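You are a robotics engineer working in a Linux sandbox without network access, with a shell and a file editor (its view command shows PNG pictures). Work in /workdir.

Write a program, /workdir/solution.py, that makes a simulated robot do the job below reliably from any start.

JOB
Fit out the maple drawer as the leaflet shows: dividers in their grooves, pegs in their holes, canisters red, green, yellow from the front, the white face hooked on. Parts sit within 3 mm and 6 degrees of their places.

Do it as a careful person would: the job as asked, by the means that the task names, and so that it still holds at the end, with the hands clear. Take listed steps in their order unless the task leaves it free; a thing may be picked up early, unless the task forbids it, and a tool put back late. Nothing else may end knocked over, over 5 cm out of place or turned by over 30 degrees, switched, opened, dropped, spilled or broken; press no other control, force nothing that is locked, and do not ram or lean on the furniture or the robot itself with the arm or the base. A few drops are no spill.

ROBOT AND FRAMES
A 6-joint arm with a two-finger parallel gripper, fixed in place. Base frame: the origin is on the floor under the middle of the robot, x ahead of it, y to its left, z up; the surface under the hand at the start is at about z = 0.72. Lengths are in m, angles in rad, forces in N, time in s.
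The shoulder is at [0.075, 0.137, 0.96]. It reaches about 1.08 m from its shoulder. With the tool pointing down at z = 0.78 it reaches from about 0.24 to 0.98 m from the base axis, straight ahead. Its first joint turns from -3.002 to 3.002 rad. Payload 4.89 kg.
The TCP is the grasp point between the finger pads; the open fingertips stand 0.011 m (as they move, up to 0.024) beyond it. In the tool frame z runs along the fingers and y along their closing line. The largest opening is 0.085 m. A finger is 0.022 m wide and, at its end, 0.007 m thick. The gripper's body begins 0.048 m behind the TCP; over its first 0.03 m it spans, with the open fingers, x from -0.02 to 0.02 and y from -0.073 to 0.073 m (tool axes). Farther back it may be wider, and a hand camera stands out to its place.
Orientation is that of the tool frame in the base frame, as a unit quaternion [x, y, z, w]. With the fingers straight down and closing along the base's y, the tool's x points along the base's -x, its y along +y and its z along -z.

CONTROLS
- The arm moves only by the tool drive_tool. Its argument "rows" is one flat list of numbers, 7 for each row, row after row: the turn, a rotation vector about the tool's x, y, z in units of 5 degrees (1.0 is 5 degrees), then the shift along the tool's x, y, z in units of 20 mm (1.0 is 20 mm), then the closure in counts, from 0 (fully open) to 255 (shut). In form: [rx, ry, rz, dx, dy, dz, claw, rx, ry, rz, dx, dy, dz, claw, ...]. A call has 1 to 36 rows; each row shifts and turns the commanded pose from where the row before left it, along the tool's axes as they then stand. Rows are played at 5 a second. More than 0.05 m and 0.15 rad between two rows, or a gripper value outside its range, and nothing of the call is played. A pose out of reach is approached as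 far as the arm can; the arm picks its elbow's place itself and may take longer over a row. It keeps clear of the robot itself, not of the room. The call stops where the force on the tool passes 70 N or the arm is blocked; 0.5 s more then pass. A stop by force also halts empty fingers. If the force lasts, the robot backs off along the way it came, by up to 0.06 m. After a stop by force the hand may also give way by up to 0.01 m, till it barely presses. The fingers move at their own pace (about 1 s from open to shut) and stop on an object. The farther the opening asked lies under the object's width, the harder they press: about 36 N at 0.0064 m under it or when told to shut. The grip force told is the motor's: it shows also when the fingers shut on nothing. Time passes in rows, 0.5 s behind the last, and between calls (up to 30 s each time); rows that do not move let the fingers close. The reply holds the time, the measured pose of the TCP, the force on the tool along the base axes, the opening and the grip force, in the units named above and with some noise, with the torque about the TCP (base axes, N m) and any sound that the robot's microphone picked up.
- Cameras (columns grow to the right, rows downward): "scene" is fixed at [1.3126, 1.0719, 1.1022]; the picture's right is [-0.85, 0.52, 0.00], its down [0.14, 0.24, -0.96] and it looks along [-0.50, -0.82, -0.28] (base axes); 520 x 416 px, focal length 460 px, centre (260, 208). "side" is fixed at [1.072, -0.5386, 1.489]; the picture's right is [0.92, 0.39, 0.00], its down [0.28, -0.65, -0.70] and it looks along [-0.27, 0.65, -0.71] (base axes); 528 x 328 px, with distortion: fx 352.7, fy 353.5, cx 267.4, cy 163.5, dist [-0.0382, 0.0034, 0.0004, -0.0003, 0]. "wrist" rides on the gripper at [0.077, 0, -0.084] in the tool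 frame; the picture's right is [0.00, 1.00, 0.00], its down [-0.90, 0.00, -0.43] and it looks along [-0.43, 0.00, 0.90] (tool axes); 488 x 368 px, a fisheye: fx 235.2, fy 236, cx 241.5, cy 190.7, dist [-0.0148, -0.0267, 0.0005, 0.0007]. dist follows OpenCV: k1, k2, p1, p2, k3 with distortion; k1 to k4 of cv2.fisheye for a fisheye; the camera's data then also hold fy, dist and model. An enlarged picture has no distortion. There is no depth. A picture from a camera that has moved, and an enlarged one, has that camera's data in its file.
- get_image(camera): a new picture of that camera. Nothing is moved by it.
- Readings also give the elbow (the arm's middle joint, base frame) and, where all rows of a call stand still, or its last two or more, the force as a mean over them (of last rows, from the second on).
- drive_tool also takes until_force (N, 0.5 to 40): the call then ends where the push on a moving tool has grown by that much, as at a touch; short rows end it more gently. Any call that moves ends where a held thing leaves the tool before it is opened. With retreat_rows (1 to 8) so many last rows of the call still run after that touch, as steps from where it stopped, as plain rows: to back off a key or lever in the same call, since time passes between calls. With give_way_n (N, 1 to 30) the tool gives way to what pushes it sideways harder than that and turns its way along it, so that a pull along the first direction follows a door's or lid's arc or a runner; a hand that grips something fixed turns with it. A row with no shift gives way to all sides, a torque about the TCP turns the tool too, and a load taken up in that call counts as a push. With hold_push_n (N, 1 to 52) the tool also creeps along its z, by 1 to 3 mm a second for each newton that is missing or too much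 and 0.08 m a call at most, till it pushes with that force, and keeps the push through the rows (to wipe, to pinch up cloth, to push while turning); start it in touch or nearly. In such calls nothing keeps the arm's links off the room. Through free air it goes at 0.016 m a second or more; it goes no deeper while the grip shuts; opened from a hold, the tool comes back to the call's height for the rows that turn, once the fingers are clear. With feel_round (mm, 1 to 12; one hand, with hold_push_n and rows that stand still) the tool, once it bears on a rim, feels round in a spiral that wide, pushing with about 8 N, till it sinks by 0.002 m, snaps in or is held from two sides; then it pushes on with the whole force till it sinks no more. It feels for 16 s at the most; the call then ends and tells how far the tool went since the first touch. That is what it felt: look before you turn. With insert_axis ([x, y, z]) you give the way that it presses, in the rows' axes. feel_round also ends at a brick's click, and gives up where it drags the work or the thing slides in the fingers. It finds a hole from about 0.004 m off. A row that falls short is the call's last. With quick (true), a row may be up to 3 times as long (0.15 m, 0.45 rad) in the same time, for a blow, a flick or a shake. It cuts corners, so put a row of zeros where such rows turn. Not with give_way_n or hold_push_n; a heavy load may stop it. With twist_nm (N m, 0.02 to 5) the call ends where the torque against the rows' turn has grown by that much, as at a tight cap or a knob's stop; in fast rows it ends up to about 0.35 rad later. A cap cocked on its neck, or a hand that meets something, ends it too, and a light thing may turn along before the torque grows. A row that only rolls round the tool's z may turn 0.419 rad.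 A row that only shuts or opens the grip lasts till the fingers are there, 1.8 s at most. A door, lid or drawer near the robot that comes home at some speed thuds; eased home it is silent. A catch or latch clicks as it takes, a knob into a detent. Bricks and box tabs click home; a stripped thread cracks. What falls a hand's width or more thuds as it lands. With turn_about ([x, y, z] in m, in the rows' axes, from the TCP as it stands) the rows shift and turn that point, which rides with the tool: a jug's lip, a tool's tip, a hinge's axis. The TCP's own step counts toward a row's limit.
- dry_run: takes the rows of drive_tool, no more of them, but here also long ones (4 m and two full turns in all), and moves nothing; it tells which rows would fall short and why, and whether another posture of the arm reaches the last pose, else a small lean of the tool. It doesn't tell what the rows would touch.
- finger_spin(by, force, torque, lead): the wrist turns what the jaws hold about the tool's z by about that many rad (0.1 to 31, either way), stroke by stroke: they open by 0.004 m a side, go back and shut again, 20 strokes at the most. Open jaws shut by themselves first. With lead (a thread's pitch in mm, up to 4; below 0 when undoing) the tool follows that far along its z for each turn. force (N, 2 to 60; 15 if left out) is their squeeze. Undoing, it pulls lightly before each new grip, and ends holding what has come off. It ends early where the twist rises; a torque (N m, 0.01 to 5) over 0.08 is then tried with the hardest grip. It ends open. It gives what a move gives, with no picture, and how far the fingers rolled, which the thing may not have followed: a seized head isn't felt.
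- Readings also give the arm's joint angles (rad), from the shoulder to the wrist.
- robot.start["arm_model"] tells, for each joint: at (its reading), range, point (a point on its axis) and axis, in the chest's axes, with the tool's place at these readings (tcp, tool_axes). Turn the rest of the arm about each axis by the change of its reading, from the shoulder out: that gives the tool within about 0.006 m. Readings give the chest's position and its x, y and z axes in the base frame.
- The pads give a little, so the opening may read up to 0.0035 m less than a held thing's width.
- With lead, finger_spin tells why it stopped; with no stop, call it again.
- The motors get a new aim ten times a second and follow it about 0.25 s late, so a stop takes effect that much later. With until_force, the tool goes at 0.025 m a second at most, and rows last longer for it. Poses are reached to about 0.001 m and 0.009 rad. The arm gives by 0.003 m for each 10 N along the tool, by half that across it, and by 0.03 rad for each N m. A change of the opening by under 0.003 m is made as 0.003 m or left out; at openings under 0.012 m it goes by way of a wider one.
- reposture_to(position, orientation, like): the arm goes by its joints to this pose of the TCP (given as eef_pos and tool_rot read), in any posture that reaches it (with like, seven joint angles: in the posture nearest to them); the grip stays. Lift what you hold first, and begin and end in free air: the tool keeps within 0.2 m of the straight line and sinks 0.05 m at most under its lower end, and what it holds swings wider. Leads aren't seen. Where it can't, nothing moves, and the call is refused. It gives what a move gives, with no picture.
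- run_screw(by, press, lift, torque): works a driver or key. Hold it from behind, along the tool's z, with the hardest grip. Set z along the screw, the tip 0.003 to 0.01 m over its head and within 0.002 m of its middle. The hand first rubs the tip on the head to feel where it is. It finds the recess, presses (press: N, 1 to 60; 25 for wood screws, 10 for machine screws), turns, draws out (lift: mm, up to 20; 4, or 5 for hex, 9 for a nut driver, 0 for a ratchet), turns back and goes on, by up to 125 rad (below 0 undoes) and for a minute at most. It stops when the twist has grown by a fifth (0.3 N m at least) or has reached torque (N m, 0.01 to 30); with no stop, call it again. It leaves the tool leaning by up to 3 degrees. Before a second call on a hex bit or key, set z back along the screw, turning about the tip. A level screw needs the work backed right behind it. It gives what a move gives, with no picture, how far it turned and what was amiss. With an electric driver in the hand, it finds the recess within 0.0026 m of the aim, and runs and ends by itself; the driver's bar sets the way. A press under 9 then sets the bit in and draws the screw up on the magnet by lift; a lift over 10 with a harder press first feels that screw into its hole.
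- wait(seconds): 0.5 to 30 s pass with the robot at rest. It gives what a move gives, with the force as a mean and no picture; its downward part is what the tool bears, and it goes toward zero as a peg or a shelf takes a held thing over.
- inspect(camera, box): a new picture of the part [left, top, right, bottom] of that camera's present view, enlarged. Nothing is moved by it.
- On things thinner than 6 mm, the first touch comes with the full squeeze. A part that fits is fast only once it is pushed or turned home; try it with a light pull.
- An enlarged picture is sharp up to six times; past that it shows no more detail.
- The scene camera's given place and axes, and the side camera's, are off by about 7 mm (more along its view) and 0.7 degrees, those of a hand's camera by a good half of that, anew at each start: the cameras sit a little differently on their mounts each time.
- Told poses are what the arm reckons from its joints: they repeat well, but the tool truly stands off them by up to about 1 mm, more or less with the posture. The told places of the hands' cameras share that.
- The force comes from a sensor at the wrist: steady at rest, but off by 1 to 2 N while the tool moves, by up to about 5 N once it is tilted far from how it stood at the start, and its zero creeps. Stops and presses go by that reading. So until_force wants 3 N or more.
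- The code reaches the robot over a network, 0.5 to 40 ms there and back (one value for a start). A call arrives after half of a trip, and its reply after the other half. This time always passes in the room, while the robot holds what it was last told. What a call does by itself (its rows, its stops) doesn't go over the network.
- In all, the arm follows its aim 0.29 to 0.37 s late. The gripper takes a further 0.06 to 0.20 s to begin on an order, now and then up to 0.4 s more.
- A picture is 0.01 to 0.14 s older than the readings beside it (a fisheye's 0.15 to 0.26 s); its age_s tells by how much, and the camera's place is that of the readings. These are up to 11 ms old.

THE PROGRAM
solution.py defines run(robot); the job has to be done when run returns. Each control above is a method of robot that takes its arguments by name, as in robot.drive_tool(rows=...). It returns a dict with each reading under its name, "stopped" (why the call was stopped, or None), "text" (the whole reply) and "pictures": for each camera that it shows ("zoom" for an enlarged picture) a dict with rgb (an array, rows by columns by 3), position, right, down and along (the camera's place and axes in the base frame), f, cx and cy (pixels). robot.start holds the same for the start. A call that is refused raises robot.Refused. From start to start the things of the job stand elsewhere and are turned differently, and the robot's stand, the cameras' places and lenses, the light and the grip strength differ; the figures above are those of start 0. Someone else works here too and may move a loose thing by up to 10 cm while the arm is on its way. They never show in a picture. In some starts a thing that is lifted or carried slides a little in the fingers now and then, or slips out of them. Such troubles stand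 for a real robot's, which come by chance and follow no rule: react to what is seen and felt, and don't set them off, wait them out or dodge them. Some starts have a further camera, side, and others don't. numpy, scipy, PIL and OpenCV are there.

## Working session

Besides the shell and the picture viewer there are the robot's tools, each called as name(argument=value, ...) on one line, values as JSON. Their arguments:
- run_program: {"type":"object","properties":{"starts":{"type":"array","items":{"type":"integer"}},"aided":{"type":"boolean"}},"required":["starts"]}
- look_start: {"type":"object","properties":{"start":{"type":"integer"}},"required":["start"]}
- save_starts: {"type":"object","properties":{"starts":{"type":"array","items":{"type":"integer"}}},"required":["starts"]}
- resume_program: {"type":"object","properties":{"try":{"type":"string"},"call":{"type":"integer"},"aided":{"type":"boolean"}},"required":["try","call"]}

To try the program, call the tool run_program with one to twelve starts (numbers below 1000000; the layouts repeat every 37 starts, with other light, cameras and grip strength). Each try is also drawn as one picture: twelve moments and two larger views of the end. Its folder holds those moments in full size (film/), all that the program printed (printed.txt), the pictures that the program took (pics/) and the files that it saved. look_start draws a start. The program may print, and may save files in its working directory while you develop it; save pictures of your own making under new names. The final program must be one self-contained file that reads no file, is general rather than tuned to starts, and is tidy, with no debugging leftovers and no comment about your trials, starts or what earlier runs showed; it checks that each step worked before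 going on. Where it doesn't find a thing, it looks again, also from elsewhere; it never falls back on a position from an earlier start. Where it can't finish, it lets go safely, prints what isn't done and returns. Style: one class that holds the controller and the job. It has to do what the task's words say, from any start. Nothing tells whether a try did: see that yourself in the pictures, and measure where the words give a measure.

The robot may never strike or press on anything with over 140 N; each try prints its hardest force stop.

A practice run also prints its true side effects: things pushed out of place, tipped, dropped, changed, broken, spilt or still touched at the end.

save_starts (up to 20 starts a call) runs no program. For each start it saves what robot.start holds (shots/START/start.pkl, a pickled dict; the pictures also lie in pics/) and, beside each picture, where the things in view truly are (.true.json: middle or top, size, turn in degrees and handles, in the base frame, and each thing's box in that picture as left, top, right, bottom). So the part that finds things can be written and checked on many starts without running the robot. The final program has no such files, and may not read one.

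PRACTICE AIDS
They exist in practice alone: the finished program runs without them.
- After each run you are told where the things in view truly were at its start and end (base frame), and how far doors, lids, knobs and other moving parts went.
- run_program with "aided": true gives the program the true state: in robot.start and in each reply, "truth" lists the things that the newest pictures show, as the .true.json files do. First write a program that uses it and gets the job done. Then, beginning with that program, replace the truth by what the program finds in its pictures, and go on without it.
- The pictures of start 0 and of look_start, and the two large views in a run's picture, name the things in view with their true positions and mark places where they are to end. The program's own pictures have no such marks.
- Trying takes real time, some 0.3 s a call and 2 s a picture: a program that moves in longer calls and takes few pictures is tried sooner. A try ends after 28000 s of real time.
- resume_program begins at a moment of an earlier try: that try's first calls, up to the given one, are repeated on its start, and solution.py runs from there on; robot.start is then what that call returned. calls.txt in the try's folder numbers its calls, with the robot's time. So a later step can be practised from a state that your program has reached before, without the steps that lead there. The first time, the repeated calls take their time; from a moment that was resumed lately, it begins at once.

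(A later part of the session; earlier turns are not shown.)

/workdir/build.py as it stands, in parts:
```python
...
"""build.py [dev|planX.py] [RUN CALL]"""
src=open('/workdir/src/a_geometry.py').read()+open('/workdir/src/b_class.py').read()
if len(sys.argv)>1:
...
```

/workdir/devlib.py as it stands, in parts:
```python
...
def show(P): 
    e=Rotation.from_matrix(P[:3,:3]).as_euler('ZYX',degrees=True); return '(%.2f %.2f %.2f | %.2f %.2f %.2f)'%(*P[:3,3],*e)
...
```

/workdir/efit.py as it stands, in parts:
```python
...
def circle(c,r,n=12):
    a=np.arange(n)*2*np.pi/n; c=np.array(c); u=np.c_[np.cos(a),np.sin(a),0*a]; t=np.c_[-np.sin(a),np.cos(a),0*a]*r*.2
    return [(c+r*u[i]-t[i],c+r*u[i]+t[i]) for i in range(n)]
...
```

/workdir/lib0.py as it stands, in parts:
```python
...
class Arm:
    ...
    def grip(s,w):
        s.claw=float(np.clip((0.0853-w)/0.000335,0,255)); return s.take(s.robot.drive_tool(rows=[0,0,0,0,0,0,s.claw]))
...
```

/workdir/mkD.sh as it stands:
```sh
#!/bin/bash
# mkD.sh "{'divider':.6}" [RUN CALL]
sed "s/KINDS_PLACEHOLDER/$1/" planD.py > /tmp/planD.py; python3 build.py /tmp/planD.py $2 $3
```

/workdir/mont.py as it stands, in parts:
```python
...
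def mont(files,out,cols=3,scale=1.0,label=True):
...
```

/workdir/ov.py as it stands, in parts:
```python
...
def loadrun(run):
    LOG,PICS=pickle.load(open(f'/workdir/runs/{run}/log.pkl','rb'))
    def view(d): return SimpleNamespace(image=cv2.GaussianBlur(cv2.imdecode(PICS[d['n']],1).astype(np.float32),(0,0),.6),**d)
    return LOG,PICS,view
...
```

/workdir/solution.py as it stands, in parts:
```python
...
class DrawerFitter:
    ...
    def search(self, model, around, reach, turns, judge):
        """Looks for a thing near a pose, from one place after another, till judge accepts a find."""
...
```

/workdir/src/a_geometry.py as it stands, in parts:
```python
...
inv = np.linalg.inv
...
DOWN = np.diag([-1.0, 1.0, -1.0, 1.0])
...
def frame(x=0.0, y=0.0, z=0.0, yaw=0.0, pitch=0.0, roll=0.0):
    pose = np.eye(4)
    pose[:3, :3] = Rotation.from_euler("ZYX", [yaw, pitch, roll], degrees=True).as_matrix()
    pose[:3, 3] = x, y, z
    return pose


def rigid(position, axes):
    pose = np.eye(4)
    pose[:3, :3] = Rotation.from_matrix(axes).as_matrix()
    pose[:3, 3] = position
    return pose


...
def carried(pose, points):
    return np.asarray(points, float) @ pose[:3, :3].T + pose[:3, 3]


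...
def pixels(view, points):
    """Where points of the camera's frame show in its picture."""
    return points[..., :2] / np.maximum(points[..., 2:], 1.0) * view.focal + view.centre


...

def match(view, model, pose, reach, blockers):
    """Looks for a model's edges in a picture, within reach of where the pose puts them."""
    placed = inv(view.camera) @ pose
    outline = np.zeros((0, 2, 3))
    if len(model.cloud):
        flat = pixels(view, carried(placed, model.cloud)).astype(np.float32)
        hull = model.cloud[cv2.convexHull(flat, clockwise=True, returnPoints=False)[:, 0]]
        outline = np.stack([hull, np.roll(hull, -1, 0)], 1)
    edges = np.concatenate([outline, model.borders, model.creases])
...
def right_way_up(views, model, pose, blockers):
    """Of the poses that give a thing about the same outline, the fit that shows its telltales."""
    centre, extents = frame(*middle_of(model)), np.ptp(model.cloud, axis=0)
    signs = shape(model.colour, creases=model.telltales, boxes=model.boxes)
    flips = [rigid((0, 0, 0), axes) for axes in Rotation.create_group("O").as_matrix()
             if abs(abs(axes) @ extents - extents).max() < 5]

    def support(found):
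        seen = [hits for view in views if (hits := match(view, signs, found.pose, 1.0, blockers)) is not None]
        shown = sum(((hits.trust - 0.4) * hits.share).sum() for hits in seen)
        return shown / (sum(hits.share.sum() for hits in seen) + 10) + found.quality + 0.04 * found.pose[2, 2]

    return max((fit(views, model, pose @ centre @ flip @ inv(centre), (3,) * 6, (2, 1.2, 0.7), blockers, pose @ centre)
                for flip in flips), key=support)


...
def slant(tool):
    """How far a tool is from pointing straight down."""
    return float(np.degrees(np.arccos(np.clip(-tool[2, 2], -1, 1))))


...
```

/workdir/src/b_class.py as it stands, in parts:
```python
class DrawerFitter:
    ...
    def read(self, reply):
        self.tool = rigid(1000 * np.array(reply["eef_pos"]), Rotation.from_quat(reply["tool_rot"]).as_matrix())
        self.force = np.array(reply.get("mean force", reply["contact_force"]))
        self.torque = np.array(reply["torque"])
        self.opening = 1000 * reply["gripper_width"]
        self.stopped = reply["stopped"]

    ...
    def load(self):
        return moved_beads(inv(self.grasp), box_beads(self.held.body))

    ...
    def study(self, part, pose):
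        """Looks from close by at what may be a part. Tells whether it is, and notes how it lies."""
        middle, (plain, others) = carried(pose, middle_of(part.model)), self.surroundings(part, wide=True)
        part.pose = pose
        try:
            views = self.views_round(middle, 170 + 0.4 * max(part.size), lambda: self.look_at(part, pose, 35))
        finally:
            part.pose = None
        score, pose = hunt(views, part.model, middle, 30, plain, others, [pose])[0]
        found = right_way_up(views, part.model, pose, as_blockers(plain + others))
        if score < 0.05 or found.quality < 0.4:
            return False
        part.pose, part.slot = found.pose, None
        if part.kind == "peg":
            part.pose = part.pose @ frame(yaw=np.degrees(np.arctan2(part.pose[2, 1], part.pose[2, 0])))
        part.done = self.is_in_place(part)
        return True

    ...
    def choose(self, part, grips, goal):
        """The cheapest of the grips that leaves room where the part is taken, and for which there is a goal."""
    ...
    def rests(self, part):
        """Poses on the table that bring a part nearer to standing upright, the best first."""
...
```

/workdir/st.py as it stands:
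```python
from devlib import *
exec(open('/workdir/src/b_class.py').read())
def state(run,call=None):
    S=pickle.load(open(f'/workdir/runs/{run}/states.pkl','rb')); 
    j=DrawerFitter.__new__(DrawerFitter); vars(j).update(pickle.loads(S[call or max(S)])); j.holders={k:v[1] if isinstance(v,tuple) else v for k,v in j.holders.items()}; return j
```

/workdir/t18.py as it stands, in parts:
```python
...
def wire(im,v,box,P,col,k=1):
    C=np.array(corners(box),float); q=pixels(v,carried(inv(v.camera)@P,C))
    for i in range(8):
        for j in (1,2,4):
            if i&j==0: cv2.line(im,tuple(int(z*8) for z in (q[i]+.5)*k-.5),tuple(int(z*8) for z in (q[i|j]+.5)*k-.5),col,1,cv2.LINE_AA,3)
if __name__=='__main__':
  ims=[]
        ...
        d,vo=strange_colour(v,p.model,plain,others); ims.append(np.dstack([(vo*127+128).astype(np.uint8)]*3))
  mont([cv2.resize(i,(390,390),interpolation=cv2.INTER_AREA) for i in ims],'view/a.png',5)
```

```bash
cd /workdir && python3 - <<'E'
s=open('src/a_geometry.py').read()
a='''    flips = [rigid((0, 0, 0), axes) for axes'''
b='''        seen = [hits for view in views if (hits := match(view, signs, found.pose, 1.0, blockers)) is not None]
'''
assert b in s
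s=s.replace(b,'''        seen = [match(view, signs, found.pose, 1.0, blockers) for view in views if len(signs.creases)]
        seen = [hits for hits in seen if hits is not None]
''')
open('src/a_geometry.py','w').write(s)
E
cat > dl.sh <<'E'
#!/bin/bash
# dl.sh RUN... : drop summary
for r in "$@"; do echo "== $r"; grep -h "^> fit_part\|hunt\|flip\|CHECK\|took\|not taken\|left\|^[A-Za-z]" runs/$r/dev.txt | grep -v "^TRUTH\|^Traceback" | sed -e 's/\.[0-9][0-9]\b//g;s/XX//' | cut -c1-150; done
E
sed -i "s/ | sed -e 's\/\\\\.\[0-9\].*XX\/\/'//" dl.sh; chmod +x dl.sh; cat dl.sh
cat > t20.py <<'E'
"""t20.py RUN... : each study: pictures with found box; planning from it"""
from st import *
from ov import loadrun
from t18 import wire
def describe(j,p):
    t=time.process_time(); ch=j.choose(p,j.grips,j.placing); what='direct'
    if ch is None:
        for k,rest in enumerate(j.rests(p)):
            ch=j.choose(p,partial(j.holds,rest=rest),partial(j.free_spot,rest=rest)); what='rest%d'%k
            if ch: break
    return ('NONE' if ch is None else '%s cost %.0f slant %.0f open %.0f %s'%(what,ch.cost,slant(ch.pose@ch.grip),ch.opening,show(ch.grip@DOWN)))+' %.1fs'%(time.process_time()-t)
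def studies(run):
    LOG,PICS,view=loadrun(run); S=pickle.load(open(f'runs/{run}/states.pkl','rb'))
    for e in LOG:
        if e['kind']=='hunt' and e['args'][1]==30:
            j=state(run,max(k for k in S if k<e['views'][0]['n'])); p=[p for p in j.parts if p.pose is None and p.trail][-1]
            yield j,p,e,[view(d) for d in e['views']]
if __name__=='__main__':
  ims=[]
  for run in sys.argv[1:]:
    for j,p,e,vs in studies(run):
        f=right_way_up(vs,p.model,e['out'],e['k']['blockers']); p.pose=f.pose
        if p.kind=='peg': p.pose=p.pose@frame(yaw=np.degrees(np.arctan2(p.pose[2,1],p.pose[2,0])))
        print(run,vs[0].n,p.name,'s%.2f q%.2f'%(e['all'][0][0],f.quality),show(inv(j.drawer)@p.pose),describe(j,p),flush=True)
        for v in vs[1:3]:
            im=v.image.astype(np.uint8)[:,:,::-1].copy(); wire(im,v,p.body,p.pose,(0,255,0))
            q=pixels(v,carried(inv(v.camera)@p.pose,(0,0,p.size[2]))); cv2.circle(im,tuple(int(z) for z in q),4,(0,0,255),-1)
            cv2.putText(im,'%s:%d'%(run[4:],vs[0].n),(3,20),0,.7,(0,255,255),2); ims.append(cv2.resize(im,(320,320),interpolation=cv2.INTER_AREA))
  mont(ims,'view/a.png',6)
E
python3 t20.py 022_start{0,1,2,3,4,5}; ./dl.sh 022_start0 022_start2
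```

```text
#!/bin/bash
# dl.sh RUN... : drop summary
for r in "$@"; do echo "== $r"; grep -h "^> fit_part\|hunt\|flip\|CHECK\|took\|not taken\|left\|^[A-Za-z]" runs/$r/dev.txt | grep -v "^TRUTH\|^Traceback" | cut -c1-150; done
022_start0 36 long notched divider s0.56 q0.93 (14.10 -195.70 -0.04 | 2.97 0.19 0.05) rest0 cost 18 slant 0 open 15 (-20.70 0.00 65.96 | 0.00 0.00 0.00) 1.3s
022_start0 90 first plain divider s0.61 q0.93 (23.60 -205.30 -0.49 | 4.78 0.08 -0.35) direct cost 4 slant 0 open 20 (0.00 0.00 58.00 | 0.00 0.00 0.00) 0.0s
022_start1 61 first plain divider s0.94 q0.74 (0.81 -78.11 46.45 | -174.18 -19.94 88.36) direct cost 51 slant 62 open 58 (0.00 -24.65 46.35 | 0.00 0.00 28.00) 0.1s
022_start2 41 long notched divider s0.36 q0.77 (-16.27 -105.33 44.82 | 5.57 21.10 1.86) direct cost 7 slant 21 open 20 (0.00 0.00 41.00 | 0.00 0.00 0.00) 0.0s
022_start2 90 first plain divider s0.95 q0.84 (-11.61 -43.29 48.91 | -176.04 -20.82 -91.67) direct cost 51 slant 62 open 58 (0.00 -24.65 46.35 | 0.00 0.00 28.00) 0.1s
022_start3 61 first plain divider s0.36 q0.85 (-19.82 -114.79 45.91 | 3.58 21.72 1.71) direct cost 9 slant 22 open 20 (-15.00 0.00 41.00 | 0.00 0.00 0.00) 0.0s
022_start4 55 first plain divider s0.43 q0.77 (50.32 -230.93 5.09 | -10.94 0.14 0.08) direct cost 0 slant 0 open 20 (0.00 0.00 41.00 | 0.00 0.00 0.00) 0.0s
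022_start5 60 first plain divider s0.09 q0.95 (-0.26 -155.38 77.23 | 0.13 -0.02 0.11) direct cost 0 slant 0 open 20 (0.00 0.00 41.00 | 0.00 0.00 0.00) 0.0s
== 022_start0
STATE 18
> fit_part long notched divider t29
  took cost 0 open 20 slant 0 grip (0.00 0.00 41.00|0.00 0.00 0.00) rest ()
long notched divider: DROPPED
STATE 25
  hunt [28, 30, 32, 34] [0.62, 0.62, 0.61, 0.57] (831.24 34.29 719.72|-176.83 -0.02 -0.12) 3s
  hunt [36, 38, 40, 42] [0.56, 0.56, 0.56, 0.55] (831.36 34.32 719.79|-176.94 -0.18 -0.04) 3s
  flip q0.93 (831.35 34.31 719.81|3.06 0.19 0.05)
  CHECK long notched divider True rel [  14. -196.   22.] tilt 0 | long notched divider err [1.4 0.3 0.3] tilt 0
STATE 42
  took cost 18 open 15 slant 0 grip (-20.70 0.00 65.96|0.00 0.00 0.00) rest (0.00 0.00 0.00|0.00 0.00 0.00)
  left (718.15 -4.76 720.00|2.75 0.00 0.00)
  CHECK long notched divider None rel [ -99. -235.   23.] tilt 0 | long notched divider err [1.1 0.2 0.5] tilt 0
  took cost 0 open 20 slant 0 grip (0.00 0.00 41.00|0.00 0.00 0.00) rest ()
STATE 72
> fit_part first plain divider t118
  took cost 0 open 20 slant 0 grip (0.00 0.00 41.00|0.00 0.00 0.00) rest ()
first plain divider: DROPPED
STATE 79
  hunt [82, 84, 86, 88] [0.63, 0.63, 0.63, 0.62] (840.86 24.72 719.04|-175.18 -0.11 0.05) 4s
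  hunt [90, 92, 94, 96] [0.61, 0.61, 0.61, 0.61] (840.77 24.50 719.33|-175.23 -0.05 0.31) 3s
    return max((fit(views, model, pose @ centre @ flip @ inv(centre), (3,) * 6, (2, 1.2, 0.7), blockers, pose @ centre)
                for flip in flips), key=support)
ValueError: need at least one array to concatenate
== 022_start2
STATE 18
> fit_part long notched divider t29
  took cost 0 open 20 slant 0 grip (0.00 0.00 41.00|0.00 0.00 0.00) rest ()
long notched divider: DROPPED
STATE 30
  hunt [33, 35, 37, 39] [0.43, 0.43, 0.4, 0.38] (848.81 -25.57 764.12|-174.62 -21.23 -2.48) 3s
  hunt [41, 43, 45, 47] [0.36, 0.36, 0.34, 0.34] (848.76 -25.78 763.99|-174.59 -21.07 -1.91) 3s
  flip q0.77 (848.76 -25.79 763.98|5.42 21.07 1.90)
  CHECK long notched divider True rel [  -8. -105.   66.] tilt 21 | long notched divider err [-0.1 -0.8 -1. ] tilt 21
  took cost 7 open 20 slant 21 grip (0.00 0.00 41.00|0.00 0.00 0.00) rest ()
STATE 67
> fit_part first plain divider t107
  took cost 1 open 20 slant 0 grip (0.00 0.00 46.00|0.00 0.00 0.00) rest ()
first plain divider: DROPPED
STATE 79
  hunt [82, 84, 86, 88] [0.94, 0.94, 0.94, 0.93] (853.26 36.74 768.28|3.84 20.92 91.12) 4s
  hunt [90, 92, 94, 96] [0.95, 0.93, 0.93, 0.93] (853.44 36.63 768.11|3.81 20.79 91.68) 4s
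    return max((fit(views, model, pose @ centre @ flip @ inv(centre), (3,) * 6, (2, 1.2, 0.7), blockers, pose @ centre)
                for flip in flips), key=support)
ValueError: need at least one array to concatenate
```

View /workdir/view/a.png

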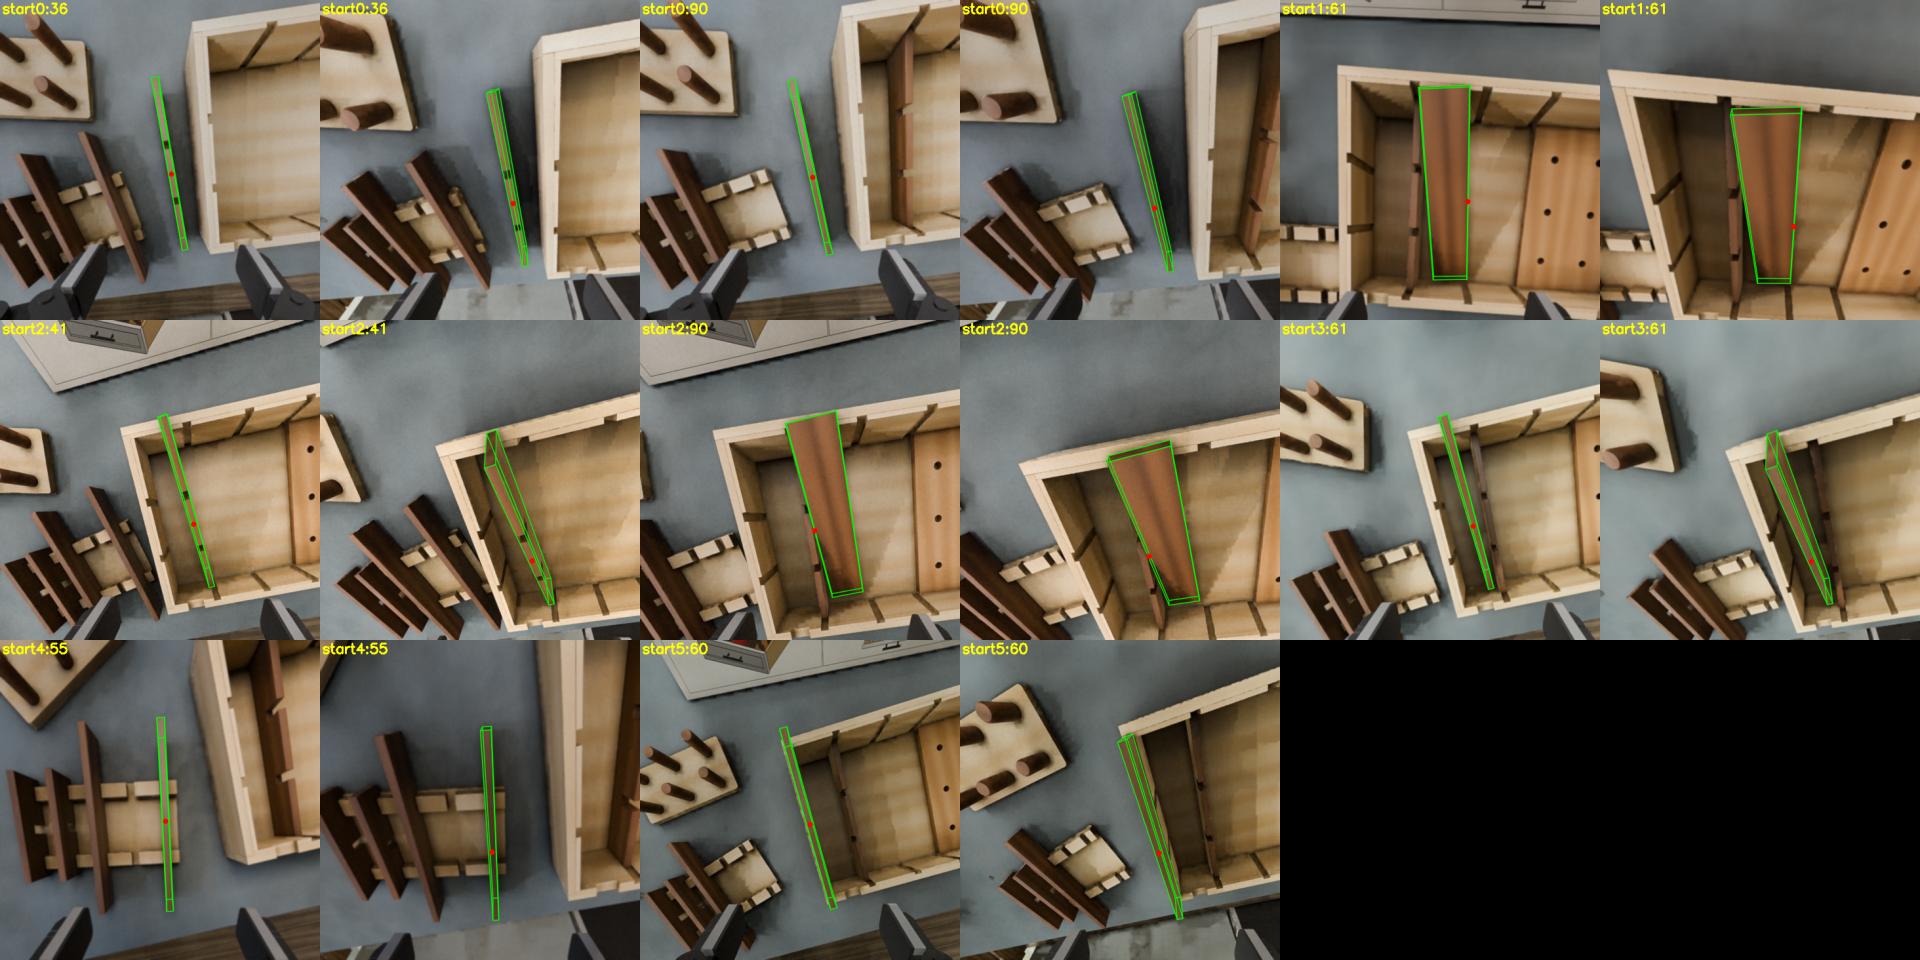

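```bash
cd /workdir && sed -i 's/if score < 0.05 or found.quality < 0.4:/if score < 0.03 or found.quality < 0.4:/' src/b_class.py && sed -i 's/|^\[A-Za-z\]" runs/|^[A-Za-z]" runs/; s/grep -v "^TRUTH/grep -v "^STATE\\|^TRUTH/' dl.sh && ./mkD.sh "{'divider':.5,'peg':.5,'canister':.7,'face':1}"
```

```text
(no output)
```

run_program(starts=[1,2,5,7,12,17], aided=true)

```text
start 1: the program ran to its end; ended at 944 s after 482 calls; force stops 0; side effects: none; picture: runs/023_start1/film.png
truly, at the start (base frame, m): long notched divider middle [0.855, -0.022, 0.748], turned 91.0 degrees; long plain divider middle [0.855, 0.018, 0.748], turned 91.0 degrees; long plain divider middle [0.856, -0.062, 0.748], turned 91.0 degrees; short notched divider middle [0.858, -0.142, 0.748], turned 91.0 degrees; short notched divider middle [0.857, -0.102, 0.748], turned 91.0 degrees; walnut cup peg middle [0.696, -0.185, 0.759], turned 89.0 degrees; walnut cup peg middle [0.648, -0.184, 0.759], turned 89.0 degrees; walnut cup peg middle [0.696, -0.13, 0.759], turned 89.0 degrees; walnut cup peg middle [0.648, -0.129, 0.759], turned 89.0 degrees; walnut cup peg middle [0.697, -0.075, 0.759], turned 89.0 degrees; walnut cup peg middle [0.649, -0.074, 0.759], turned 89.0 degrees; red canister middle [0.769, 0.64, 0.754], turned 71.0 degrees; green canister middle [0.639, 0.636, 0.754], turned 85.0 degrees; yellow canister middle [0.915, 0.622, 0.754], turned 3.0 degrees; white drawer face middle [0.75, 0.513, 0.771], turned 171.0 degrees; leaflet middle [0.458, 0.15, 0.853], turned 92.0 degrees
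truly, at the end (base frame, m): long notched divider middle [0.765, 0.138, 0.75], turned 90.0 degrees; long plain divider middle [0.765, 0.203, 0.75], turned 90.0 degrees; long plain divider middle [0.766, 0.266, 0.75], turned 90.0 degrees; short notched divider middle [0.8, 0.138, 0.75], turned -180.0 degrees; short notched divider middle [0.667, -0.096, 0.758], turned 94.0 degrees; walnut cup peg middle [0.704, 0.353, 0.763], turned 123.0 degrees; walnut cup peg middle [0.765, 0.299, 0.763], turned 108.0 degrees; walnut cup peg middle [0.704, 0.298, 0.763], turned 32.0 degrees; walnut cup peg middle [0.668, -0.147, 0.744], turned 18.0 degrees; walnut cup peg middle [0.765, 0.353, 0.763], turned 104.0 degrees; walnut cup peg middle [0.779, 0.099, 0.757], turned -28.0 degrees; red canister middle [0.809, 0.322, 0.766], turned 72.0 degrees; green canister middle [0.639, 0.636, 0.754], turned 85.0 degrees; yellow canister middle [0.915, 0.622, 0.754], turned 3.0 degrees; white drawer face middle [0.75, 0.513, 0.771], turned 171.0 degrees; maple drawer box middle [0.765, 0.23, 0.759], turned 90.0 degrees
peg 4: DROPPED
peg 5: DROPPED
peg 5: the peg 5 was not found
red canister: DROPPED
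Traceback (most recent call last):
TypeError: can't multiply sequence by non-int of type 'numpy.bool'

END t944 real 2021 done xxx-x--xxxx----

start 2: the program ran to its end; ended at 1080 s after 624 calls; force stops 0; side effects: none; picture: runs/023_start2/film.png
truly, at the start (base frame, m): long notched divider middle [0.906, -0.167, 0.748], turned 101.0 degrees; long plain divider middle [0.898, -0.128, 0.748], turned 101.0 degrees; long plain divider middle [0.914, -0.206, 0.748], turned 101.0 degrees; short notched divider middle [0.93, -0.284, 0.748], turned 101.0 degrees; short notched divider middle [0.922, -0.245, 0.748], turned 101.0 degrees; walnut cup peg middle [0.744, -0.342, 0.759], turned 77.0 degrees; walnut cup peg middle [0.697, -0.332, 0.759], turned 77.0 degrees; walnut cup peg middle [0.756, -0.289, 0.759], turned 77.0 degrees; walnut cup peg middle [0.709, -0.278, 0.759], turned 77.0 degrees; walnut cup peg middle [0.768, -0.235, 0.759], turned 77.0 degrees; walnut cup peg middle [0.721, -0.225, 0.759], turned 77.0 degrees; red canister middle [0.874, 0.489, 0.754], turned 94.0 degrees; green canister middle [0.777, 0.444, 0.754], turned 111.0 degrees; yellow canister middle [0.964, 0.437, 0.754], turned 104.0 degrees; white drawer face middle [0.831, 0.328, 0.771], turned -173.0 degrees; leaflet middle [0.566, 0.035, 0.853], turned 92.0 degrees
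truly, at the end (base frame, m): long notched divider middle [0.86, -0.034, 0.75], turned 90.0 degrees; long plain divider middle [0.86, 0.033, 0.75], turned 90.0 degrees; long plain divider middle [0.906, -0.069, 0.777], turned 0.0 degrees; short notched divider middle [0.93, -0.287, 0.748], turned 101.0 degrees; short notched divider middle [0.632, -0.259, 0.742], turned 180.0 degrees; walnut cup peg middle [0.744, -0.342, 0.759], turned 77.0 degrees; walnut cup peg middle [0.697, -0.332, 0.759], turned 77.0 degrees; walnut cup peg middle [0.756, -0.289, 0.759], turned 77.0 degrees; walnut cup peg middle [0.709, -0.278, 0.759], turned 77.0 degrees; walnut cup peg middle [0.768, -0.235, 0.759], turned 77.0 degrees; walnut cup peg middle [0.721, -0.225, 0.759], turned 77.0 degrees; red canister middle [0.874, 0.489, 0.754], turned 94.0 degrees; green canister middle [0.777, 0.444, 0.754], turned 111.0 degrees; yellow canister middle [0.964, 0.437, 0.754], turned 104.0 degrees; white drawer face middle [0.831, 0.328, 0.771], turned -173.0 degrees; peg block middle [0.733, -0.284, 0.728], turned 77.0 degrees
back short divider: the back short divider did not go in
back short divider: the back short divider did not go in
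back short divider: the drawer was not where it had been
back short divider: the back short divider did not go in
back short divider: the back short divider did not go in
FAILED back short divider

END t1080 real 2463 done xx-------------

start 5: the program ran to its end; ended at 558 s after 336 calls; force stops 0; side effects: none; picture: runs/023_start5/film.png
truly, at the start (base frame, m): long notched divider middle [0.818, -0.219, 0.748], turned 106.0 degrees; long plain divider middle [0.807, -0.18, 0.748], turned 106.0 degrees; long plain divider middle [0.829, -0.257, 0.748], turned 106.0 degrees; short notched divider middle [0.851, -0.334, 0.748], turned 106.0 degrees; short notched divider middle [0.84, -0.296, 0.748], turned 106.0 degrees; walnut cup peg middle [0.669, -0.301, 0.759], turned 96.0 degrees; walnut cup peg middle [0.622, -0.306, 0.759], turned 96.0 degrees; walnut cup peg middle [0.664, -0.246, 0.759], turned 96.0 degrees; walnut cup peg middle [0.616, -0.251, 0.759], turned 96.0 degrees; walnut cup peg middle [0.659, -0.192, 0.759], turned 96.0 degrees; walnut cup peg middle [0.611, -0.196, 0.759], turned 96.0 degrees; red canister middle [0.768, 0.434, 0.754], turned 88.0 degrees; green canister middle [0.637, 0.474, 0.754], turned 150.0 degrees; yellow canister middle [0.897, 0.454, 0.754], turned 151.0 degrees; white drawer face middle [0.728, 0.343, 0.771], turned 174.0 degrees; white tube bulb middle [0.645, -0.56, 0.775], turned 90.0 degrees
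truly, at the end (base frame, m): long notched divider middle [0.766, -0.012, 0.75], turned 90.0 degrees; long plain divider middle [0.766, 0.054, 0.75], turned 90.0 degrees; long plain divider middle [0.766, 0.116, 0.75], turned 90.0 degrees; short notched divider middle [0.8, -0.011, 0.75], turned 180.0 degrees; short notched divider middle [0.732, -0.011, 0.75], turned 180.0 degrees; walnut cup peg middle [0.703, 0.203, 0.763], turned 121.0 degrees; walnut cup peg middle [0.699, -0.042, 0.736], turned 126.0 degrees; walnut cup peg middle [0.704, 0.15, 0.763], turned 121.0 degrees; walnut cup peg middle [0.827, 0.203, 0.763], turned 121.0 degrees; walnut cup peg middle [0.765, 0.203, 0.763], turned 121.0 degrees; walnut cup peg middle [0.828, 0.149, 0.763], turned 121.0 degrees; red canister middle [0.721, 0.28, 0.755], turned 4.0 degrees; green canister middle [0.637, 0.474, 0.754], turned 150.0 degrees; yellow canister middle [0.897, 0.454, 0.754], turned 151.0 degrees; white drawer face middle [0.728, 0.343, 0.771], turned 174.0 degrees; drawer front rest middle [0.728, 0.338, 0.733], turned 84.0 degrees
peg 3: there is no room to grip the peg 3
peg 3: there is no room to grip the peg 3
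FAILED peg 3
red canister: DROPPED
Traceback (most recent call last):
TypeError: can't multiply sequence by non-int of type 'numpy.bool'

END t558 real 1154 done xxxxxxx-xxx----

start 7: the program ran to its end; ended at 893 s after 493 calls; force stops 0; side effects: none; picture: runs/023_start7/film.png
truly, at the start (base frame, m): long notched divider middle [0.764, -0.145, 0.748], turned 69.0 degrees; long plain divider middle [0.778, -0.108, 0.748], turned 69.0 degrees; long plain divider middle [0.749, -0.183, 0.748], turned 69.0 degrees; short notched divider middle [0.721, -0.257, 0.748], turned 69.0 degrees; short notched divider middle [0.735, -0.22, 0.748], turned 69.0 degrees; walnut cup peg middle [0.572, -0.222, 0.759], turned 86.0 degrees; walnut cup peg middle [0.524, -0.218, 0.759], turned 86.0 degrees; walnut cup peg middle [0.576, -0.167, 0.759], turned 86.0 degrees; walnut cup peg middle [0.528, -0.164, 0.759], turned 86.0 degrees; walnut cup peg middle [0.58, -0.112, 0.759], turned 86.0 degrees; walnut cup peg middle [0.533, -0.109, 0.759], turned 86.0 degrees; red canister middle [0.713, 0.539, 0.754], turned 71.0 degrees; green canister middle [0.474, 0.507, 0.754], turned -66.0 degrees; yellow canister middle [0.825, 0.514, 0.754], turned 76.0 degrees; white drawer face middle [0.722, 0.377, 0.771], turned -167.0 degrees; white tube bulb middle [0.595, -0.51, 0.775], turned 90.0 degrees
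truly, at the end (base frame, m): long notched divider middle [0.716, 0.037, 0.75], turned 90.0 degrees; long plain divider middle [0.715, 0.103, 0.75], turned 90.0 degrees; long plain divider middle [0.715, 0.166, 0.75], turned 90.0 degrees; short notched divider middle [0.749, 0.036, 0.75], turned -180.0 degrees; short notched divider middle [0.607, -0.071, 0.732], turned -139.0 degrees; walnut cup peg middle [0.653, 0.252, 0.763], turned 120.0 degrees; walnut cup peg middle [0.716, 0.198, 0.763], turned 120.0 degrees; walnut cup peg middle [0.654, 0.199, 0.763], turned 120.0 degrees; walnut cup peg middle [0.674, -0.008, 0.736], turned -78.0 degrees; walnut cup peg middle [0.715, 0.253, 0.763], turned 11.0 degrees; walnut cup peg middle [0.778, 0.199, 0.763], turned 120.0 degrees; red canister middle [0.783, 0.134, 0.762], turned 90.0 degrees; green canister middle [0.449, 0.591, 0.746], turned 99.0 degrees; yellow canister middle [0.825, 0.514, 0.754], turned 76.0 degrees; white drawer face middle [0.722, 0.377, 0.771], turned -166.0 degrees; drawer front rest middle [0.723, 0.372, 0.733], turned 104.0 degrees
solution.py:1460: UserWarning: Gimbal lock detected. Setting third angle to zero since it is not possible to uniquely determine all angles.
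  return self.take(part, choice, rest)
solution.py:1729: UserWarning: Gimbal lock detected. Setting third angle to zero since it is not possible to uniquely determine all angles.
  self.set_down(part, self.rest)
FAILED peg 2
peg 4: DROPPED
red canister: DROPPED
green canister: DROPPED
Traceback (most recent call last):
TypeError: can't multiply sequence by non-int of type 'numpy.bool'

END t893 real 1830 done xxx-xx-xxxxx---

start 12: the program ran to its end; ended at 651 s after 386 calls; force stops 0; side effects: none; picture: runs/023_start12/film.png
truly, at the start (base frame, m): long notched divider middle [0.805, -0.179, 0.748], turned 84.0 degrees; long plain divider middle [0.81, -0.139, 0.748], turned 84.0 degrees; long plain divider middle [0.801, -0.219, 0.748], turned 84.0 degrees; short notched divider middle [0.792, -0.298, 0.748], turned 84.0 degrees; short notched divider middle [0.796, -0.259, 0.748], turned 84.0 degrees; walnut cup peg middle [0.655, -0.316, 0.759], turned 99.0 degrees; walnut cup peg middle [0.608, -0.323, 0.759], turned 99.0 degrees; walnut cup peg middle [0.647, -0.261, 0.759], turned 99.0 degrees; walnut cup peg middle [0.599, -0.269, 0.759], turned 99.0 degrees; walnut cup peg middle [0.638, -0.207, 0.759], turned 99.0 degrees; walnut cup peg middle [0.591, -0.215, 0.759], turned 99.0 degrees; red canister middle [0.754, 0.471, 0.754], turned -86.0 degrees; green canister middle [0.583, 0.471, 0.754], turned 69.0 degrees; yellow canister middle [0.853, 0.491, 0.754], turned 146.0 degrees; white drawer face middle [0.765, 0.361, 0.771], turned 174.0 degrees
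truly, at the end (base frame, m): long notched divider middle [0.764, -0.012, 0.75], turned 90.0 degrees; long plain divider middle [0.765, 0.054, 0.75], turned 90.0 degrees; long plain divider middle [0.765, 0.117, 0.75], turned 90.0 degrees; short notched divider middle [0.798, -0.012, 0.75], turned -180.0 degrees; short notched divider middle [0.73, -0.012, 0.75], turned -179.0 degrees; walnut cup peg middle [0.703, 0.203, 0.763], turned 147.0 degrees; walnut cup peg middle [0.765, 0.149, 0.763], turned 150.0 degrees; walnut cup peg middle [0.703, 0.149, 0.763], turned 149.0 degrees; walnut cup peg middle [0.827, 0.203, 0.763], turned 121.0 degrees; walnut cup peg middle [0.765, 0.203, 0.763], turned 121.0 degrees; walnut cup peg middle [0.772, -0.054, 0.755], turned -2.0 degrees; red canister middle [0.752, 0.526, 0.746], turned 55.0 degrees; green canister middle [0.583, 0.471, 0.754], turned 69.0 degrees; yellow canister middle [0.853, 0.491, 0.754], turned 146.0 degrees; white drawer face middle [0.765, 0.361, 0.771], turned 174.0 degrees; drawer front rest middle [0.764, 0.357, 0.733], turned 84.0 degrees
FAILED peg 1
peg 5: DROPPED
red canister: the red canister slipped out of the fingers
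red canister: DROPPED
Traceback (most recent call last):
TypeError: can't multiply sequence by non-int of type 'numpy.bool'

END t651 real 1252 done xxxxx-xxxxx----

start 17: the program ran to its end; ended at 1829 s after 968 calls; force stops 0; side effects: none; picture: runs/023_start17/film.png
truly, at the start (base frame, m): long notched divider middle [0.779, -0.039, 0.748], turned 98.0 degrees; long plain divider middle [0.774, 0.001, 0.748], turned 98.0 degrees; long plain divider middle [0.785, -0.078, 0.748], turned 98.0 degrees; short notched divider middle [0.796, -0.157, 0.748], turned 98.0 degrees; short notched divider middle [0.791, -0.118, 0.748], turned 98.0 degrees; walnut cup peg middle [0.584, -0.165, 0.759], turned 79.0 degrees; walnut cup peg middle [0.536, -0.156, 0.759], turned 79.0 degrees; walnut cup peg middle [0.594, -0.111, 0.759], turned 79.0 degrees; walnut cup peg middle [0.547, -0.102, 0.759], turned 79.0 degrees; walnut cup peg middle [0.604, -0.057, 0.759], turned 79.0 degrees; walnut cup peg middle [0.557, -0.048, 0.759], turned 79.0 degrees; red canister middle [0.728, 0.597, 0.754], turned 54.0 degrees; green canister middle [0.492, 0.615, 0.754], turned -47.0 degrees; yellow canister middle [0.847, 0.542, 0.754], turned 105.0 degrees; white drawer face middle [0.674, 0.447, 0.771], turned -178.0 degrees; peg block middle [0.57, -0.107, 0.728], turned 79.0 degrees
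truly, at the end (base frame, m): long notched divider middle [0.715, 0.138, 0.75], turned 90.0 degrees; long plain divider middle [0.716, 0.204, 0.75], turned 90.0 degrees; long plain divider middle [0.715, 0.266, 0.75], turned 90.0 degrees; short notched divider middle [0.749, 0.137, 0.75], turned 180.0 degrees; short notched divider middle [0.681, 0.137, 0.75], turned -180.0 degrees; walnut cup peg middle [0.654, 0.353, 0.763], turned 117.0 degrees; walnut cup peg middle [0.716, 0.299, 0.763], turned 114.0 degrees; walnut cup peg middle [0.654, 0.299, 0.763], turned 90.0 degrees; walnut cup peg middle [0.715, 0.177, 0.736], turned -59.0 degrees; walnut cup peg middle [0.716, 0.353, 0.763], turned 90.0 degrees; walnut cup peg middle [0.339, 0.513, 0.753], turned -128.0 degrees; red canister middle [0.782, 0.235, 0.762], turned 90.0 degrees; green canister middle [0.716, 0.235, 0.762], turned -90.0 degrees; yellow canister middle [0.768, 0.336, 0.774], turned -92.0 degrees; white drawer face middle [0.841, 0.231, 0.768], turned 90.0 degrees; maple drawer box middle [0.715, 0.23, 0.759], turned 90.0 degrees
yellow canister: the yellow canister was not found
yellow canister: the yellow canister was not found
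yellow canister: the yellow canister was not found
yellow canister: the yellow canister was not found
FAILED yellow canister
white face: DROPPED

END t1829 real 3380 done xxxxx--xxxxxx-x
```

```bash
cd /workdir && cat > dl.sh <<'E'
#!/bin/bash
# dl.sh RUN [pattern] : drop summary; only parts with trouble
python3 - "$@" <<'P'
import sys,re
txt=open(f'runs/{sys.argv[1]}/dev.txt').read(); print('==',sys.argv[1])
for blk in re.split(r'(?m)^(?=> fit_part)',txt)[1:]:
    if len(sys.argv)>2 and not re.search(sys.argv[2],blk.split('\n')[0]): continue
    L=[]
    for l in blk.split('\n'):
        if re.match(r'> fit_part|  hunt|  CHECK|  took|  not taken|  = None|[A-Za-z]',l) and not re.match('TRUTH|Traceback|STATE|solution.py',l):
            l=re.sub(r'(\.\d)\d',r'\1',l) if not l.startswith('  hunt') else re.sub(r'\[(\d+),.*?\] \[([-\d.]+).*',r'\1:\2',l)
            l=re.sub(r'\.0\b','',l); l=re.sub(r' +',' ',l); l=re.sub(r'\| [a-z ]+ err','| err',l); l=re.sub(r'CHECK .*? (True|False|None)',r'\1',l)
            if l.startswith(' hunt') and L and L[-1].startswith(' hunt'): L[-1]+=l[5:]
            elif not L or L[-1]!=l: L.append(l)
    if len(L)>2: print('\n'.join(l[:130] for l in L[:int(sys.argv[3]) if len(sys.argv)>3 else 16]), '...' if len(L)>16 else '')
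P
E
./dl.sh 023_start1; ./dl.sh 023_start2
```

```text
== 023_start1
> fit_part second plain divider t88
 took cost 0 open 20 slant 0 grip (0 0 41|0 0 0) rest ()
second plain divider: DROPPED
 hunt 73:0.15 81:0.08
 True rel [ 1. -157. 100.] tilt 179 | err [ 0.7 -1. -0.4] tilt 0
 took cost 0 open 20 slant 1 grip (0 0 41|0 0 0) rest () 
> fit_part back short divider t172
 took cost 3 open 20 slant 0 grip (-22 0 41|0 0 0) rest ()
back short divider: DROPPED
 hunt 117:0.55 125:0.4
 True rel [ -14. -316. 60.] tilt 90 | err [ 0.5 0.1 -1. ] tilt 90
 took cost 24 open 22 slant 30 grip (-14 0 42.1|180 60 0) rest (0 0 0|0 0 0)
back short divider: the back short divider slipped out of the fingers
 hunt 141:0.35 149:0.33
 True rel [-100. -326. 38.] tilt 179 | err [-0. -0.9 -0.8] tilt 180
back short divider: there is no room to grip the back short divider
FAILED back short divider 
> fit_part front short divider t259
 took cost 3 open 20 slant 0 grip (-22 0 41|0 0 0) rest ()
front short divider: DROPPED
 hunt 165:0.57 173:0.54
 True rel [ -30. -233. 22.] tilt 0 | err [-0. -0.7 -0.4] tilt 0
 took cost 4 open 20 slant 0 grip (-22 0 41|0 0 0) rest () 
> fit_part peg 1 t376
 took cost 2 open 32 slant 0 grip (0 0 63|0 0 0) rest ()
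peg 1: DROPPED
 hunt 214:0.35 222:0.26
 True rel [ 14. -131. 36.] tilt 35 | err [ 0.4 -0.1 -0.9] tilt 35
peg 1: there is no room to grip the peg 1
FAILED peg 1 
> fit_part peg 2 t424
 took cost 0 open 32 slant 0 grip (0 0 63|0 0 0) rest ()
peg 2: DROPPED
 hunt 238:0.65 246:0.69
 True rel [ -99. -376. 23.] tilt 90 | err [ 0.3 0. -1.3] tilt 90
peg 2: there is no room to grip the peg 2
FAILED peg 2 
> fit_part peg 4 t547
 took cost 5 open 30 slant 0 grip (0 3.5 48.8|-90 0 0) rest (0 0 0|0 0 0)
 None rel [ -10. -258. 33.] tilt 0 | err [-0.6 -0.6 0. ] tilt 0
 took cost 0 open 32 slant 0 grip (0 0 63|0 0 0) rest ()
peg 4: DROPPED
 hunt 289:0.54 297:0.55
 True rel [ -9. -259. 32.] tilt 0 | err [ 0.2 -0.2 -1. ] tilt 0
 took cost 0 open 32 slant 0 grip (0 0 63|0 0 0) rest () 
> fit_part peg 5 t644
 took cost 0 open 32 slant 0 grip (0 0 63|0 0 0) rest ()
peg 5: DROPPED
 hunt 330:0.13 338:0.05
 True rel [-60. -97. 40.] tilt 9 | err [ 3.4 10.7 -1.5] tilt 16
 not taken cost 3 open 32 slant 9 grip (0 0 63|0 0 0) rest ()
 = None q0.2 (-0.6 0.1 0|2.6 0.2 0.3)
 not taken cost 3 open 32 slant 9 grip (0 0 63|0 0 0) rest ()
 hunt 351:0.09 359:0.05
 False rel [ -61. -100. 40.] tilt 6 | err [ 2.9 7.8 -1.6] tilt 16
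 hunt 367:0 375:0.21 383:0.09
 False rel [210. 47. 21.] tilt 88 | err [210.4 -21.7 -22.1] tilt 0
 hunt 391:0.16 399:0.06
 False rel [ -82. -621. -0.] tilt 81 | err [ -11.4 -206.5 -39.9] tilt 0
peg 5: the peg 5 was not found
 hunt 408:0.1 416:0.05 ...
> fit_part red canister t900
 took cost 47 open 72 slant 30 grip (-6 0 74.5|0 -30 0) rest ()
red canister: DROPPED
 hunt 468:0.33 476:0.34
 True rel [44. 91. 47.] tilt 90 | err [ 1. -1.4 0.3] tilt 90
TypeError: can't multiply sequence by non-int of type 'numpy.bool' 
== 023_start2
> fit_part first plain divider t57
first plain divider: DROPPED
 hunt 47:0.41 55:0.42
 True rel [ 34. -208. 28.] tilt 0 | err [ 0.1 -0.7 -0.6] tilt 0
 took cost 2 open 20 slant 0 grip (-15 0 41|0 0 0) rest () 
> fit_part second plain divider t127
 took cost 0 open 20 slant 0 grip (0 0 41|0 0 0) rest ()
second plain divider: DROPPED
 hunt 96:0.23 104:0.77
 True rel [ -2. -120. 6.] tilt 76 | err [ -1.9 -29.1 -24.2] tilt 0
second plain divider: there is no room to grip the second plain divider
FAILED second plain divider 
> fit_part back short divider t174
 took cost 3 open 20 slant 0 grip (-22 0 41|0 0 0) rest ()
back short divider: the back short divider did not go in
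 None rel [-231. -337. 23.] tilt 0 | err [1.9 0.9 0.5] tilt 0
 took cost 22 open 20 slant 5 grip (-23 0 42.2|0 -5 0) rest ()
back short divider: the back short divider did not go in
 None rel [-229. -334. 23.] tilt 0 | err [0.9 0.9 0.5] tilt 0
 took cost 22 open 20 slant 5 grip (-23 0 42.2|0 -5 0) rest ()
back short divider: the back short divider did not go in
 None rel [-227. -331. 23.] tilt 0 | err [-0.1 1.9 0.5] tilt 0
 took cost 22 open 20 slant 5 grip (-23 0 42.2|0 -5 0) rest ()
back short divider: the back short divider did not go in
 None rel [-225. -327. 23.] tilt 0 | err [0.9 0.9 0.5] tilt 0
 took cost 22 open 20 slant 5 grip (-23 0 42.2|0 -5 0) rest ()
back short divider: the drawer was not where it had been
back short divider: the back short divider did not go in ...
```

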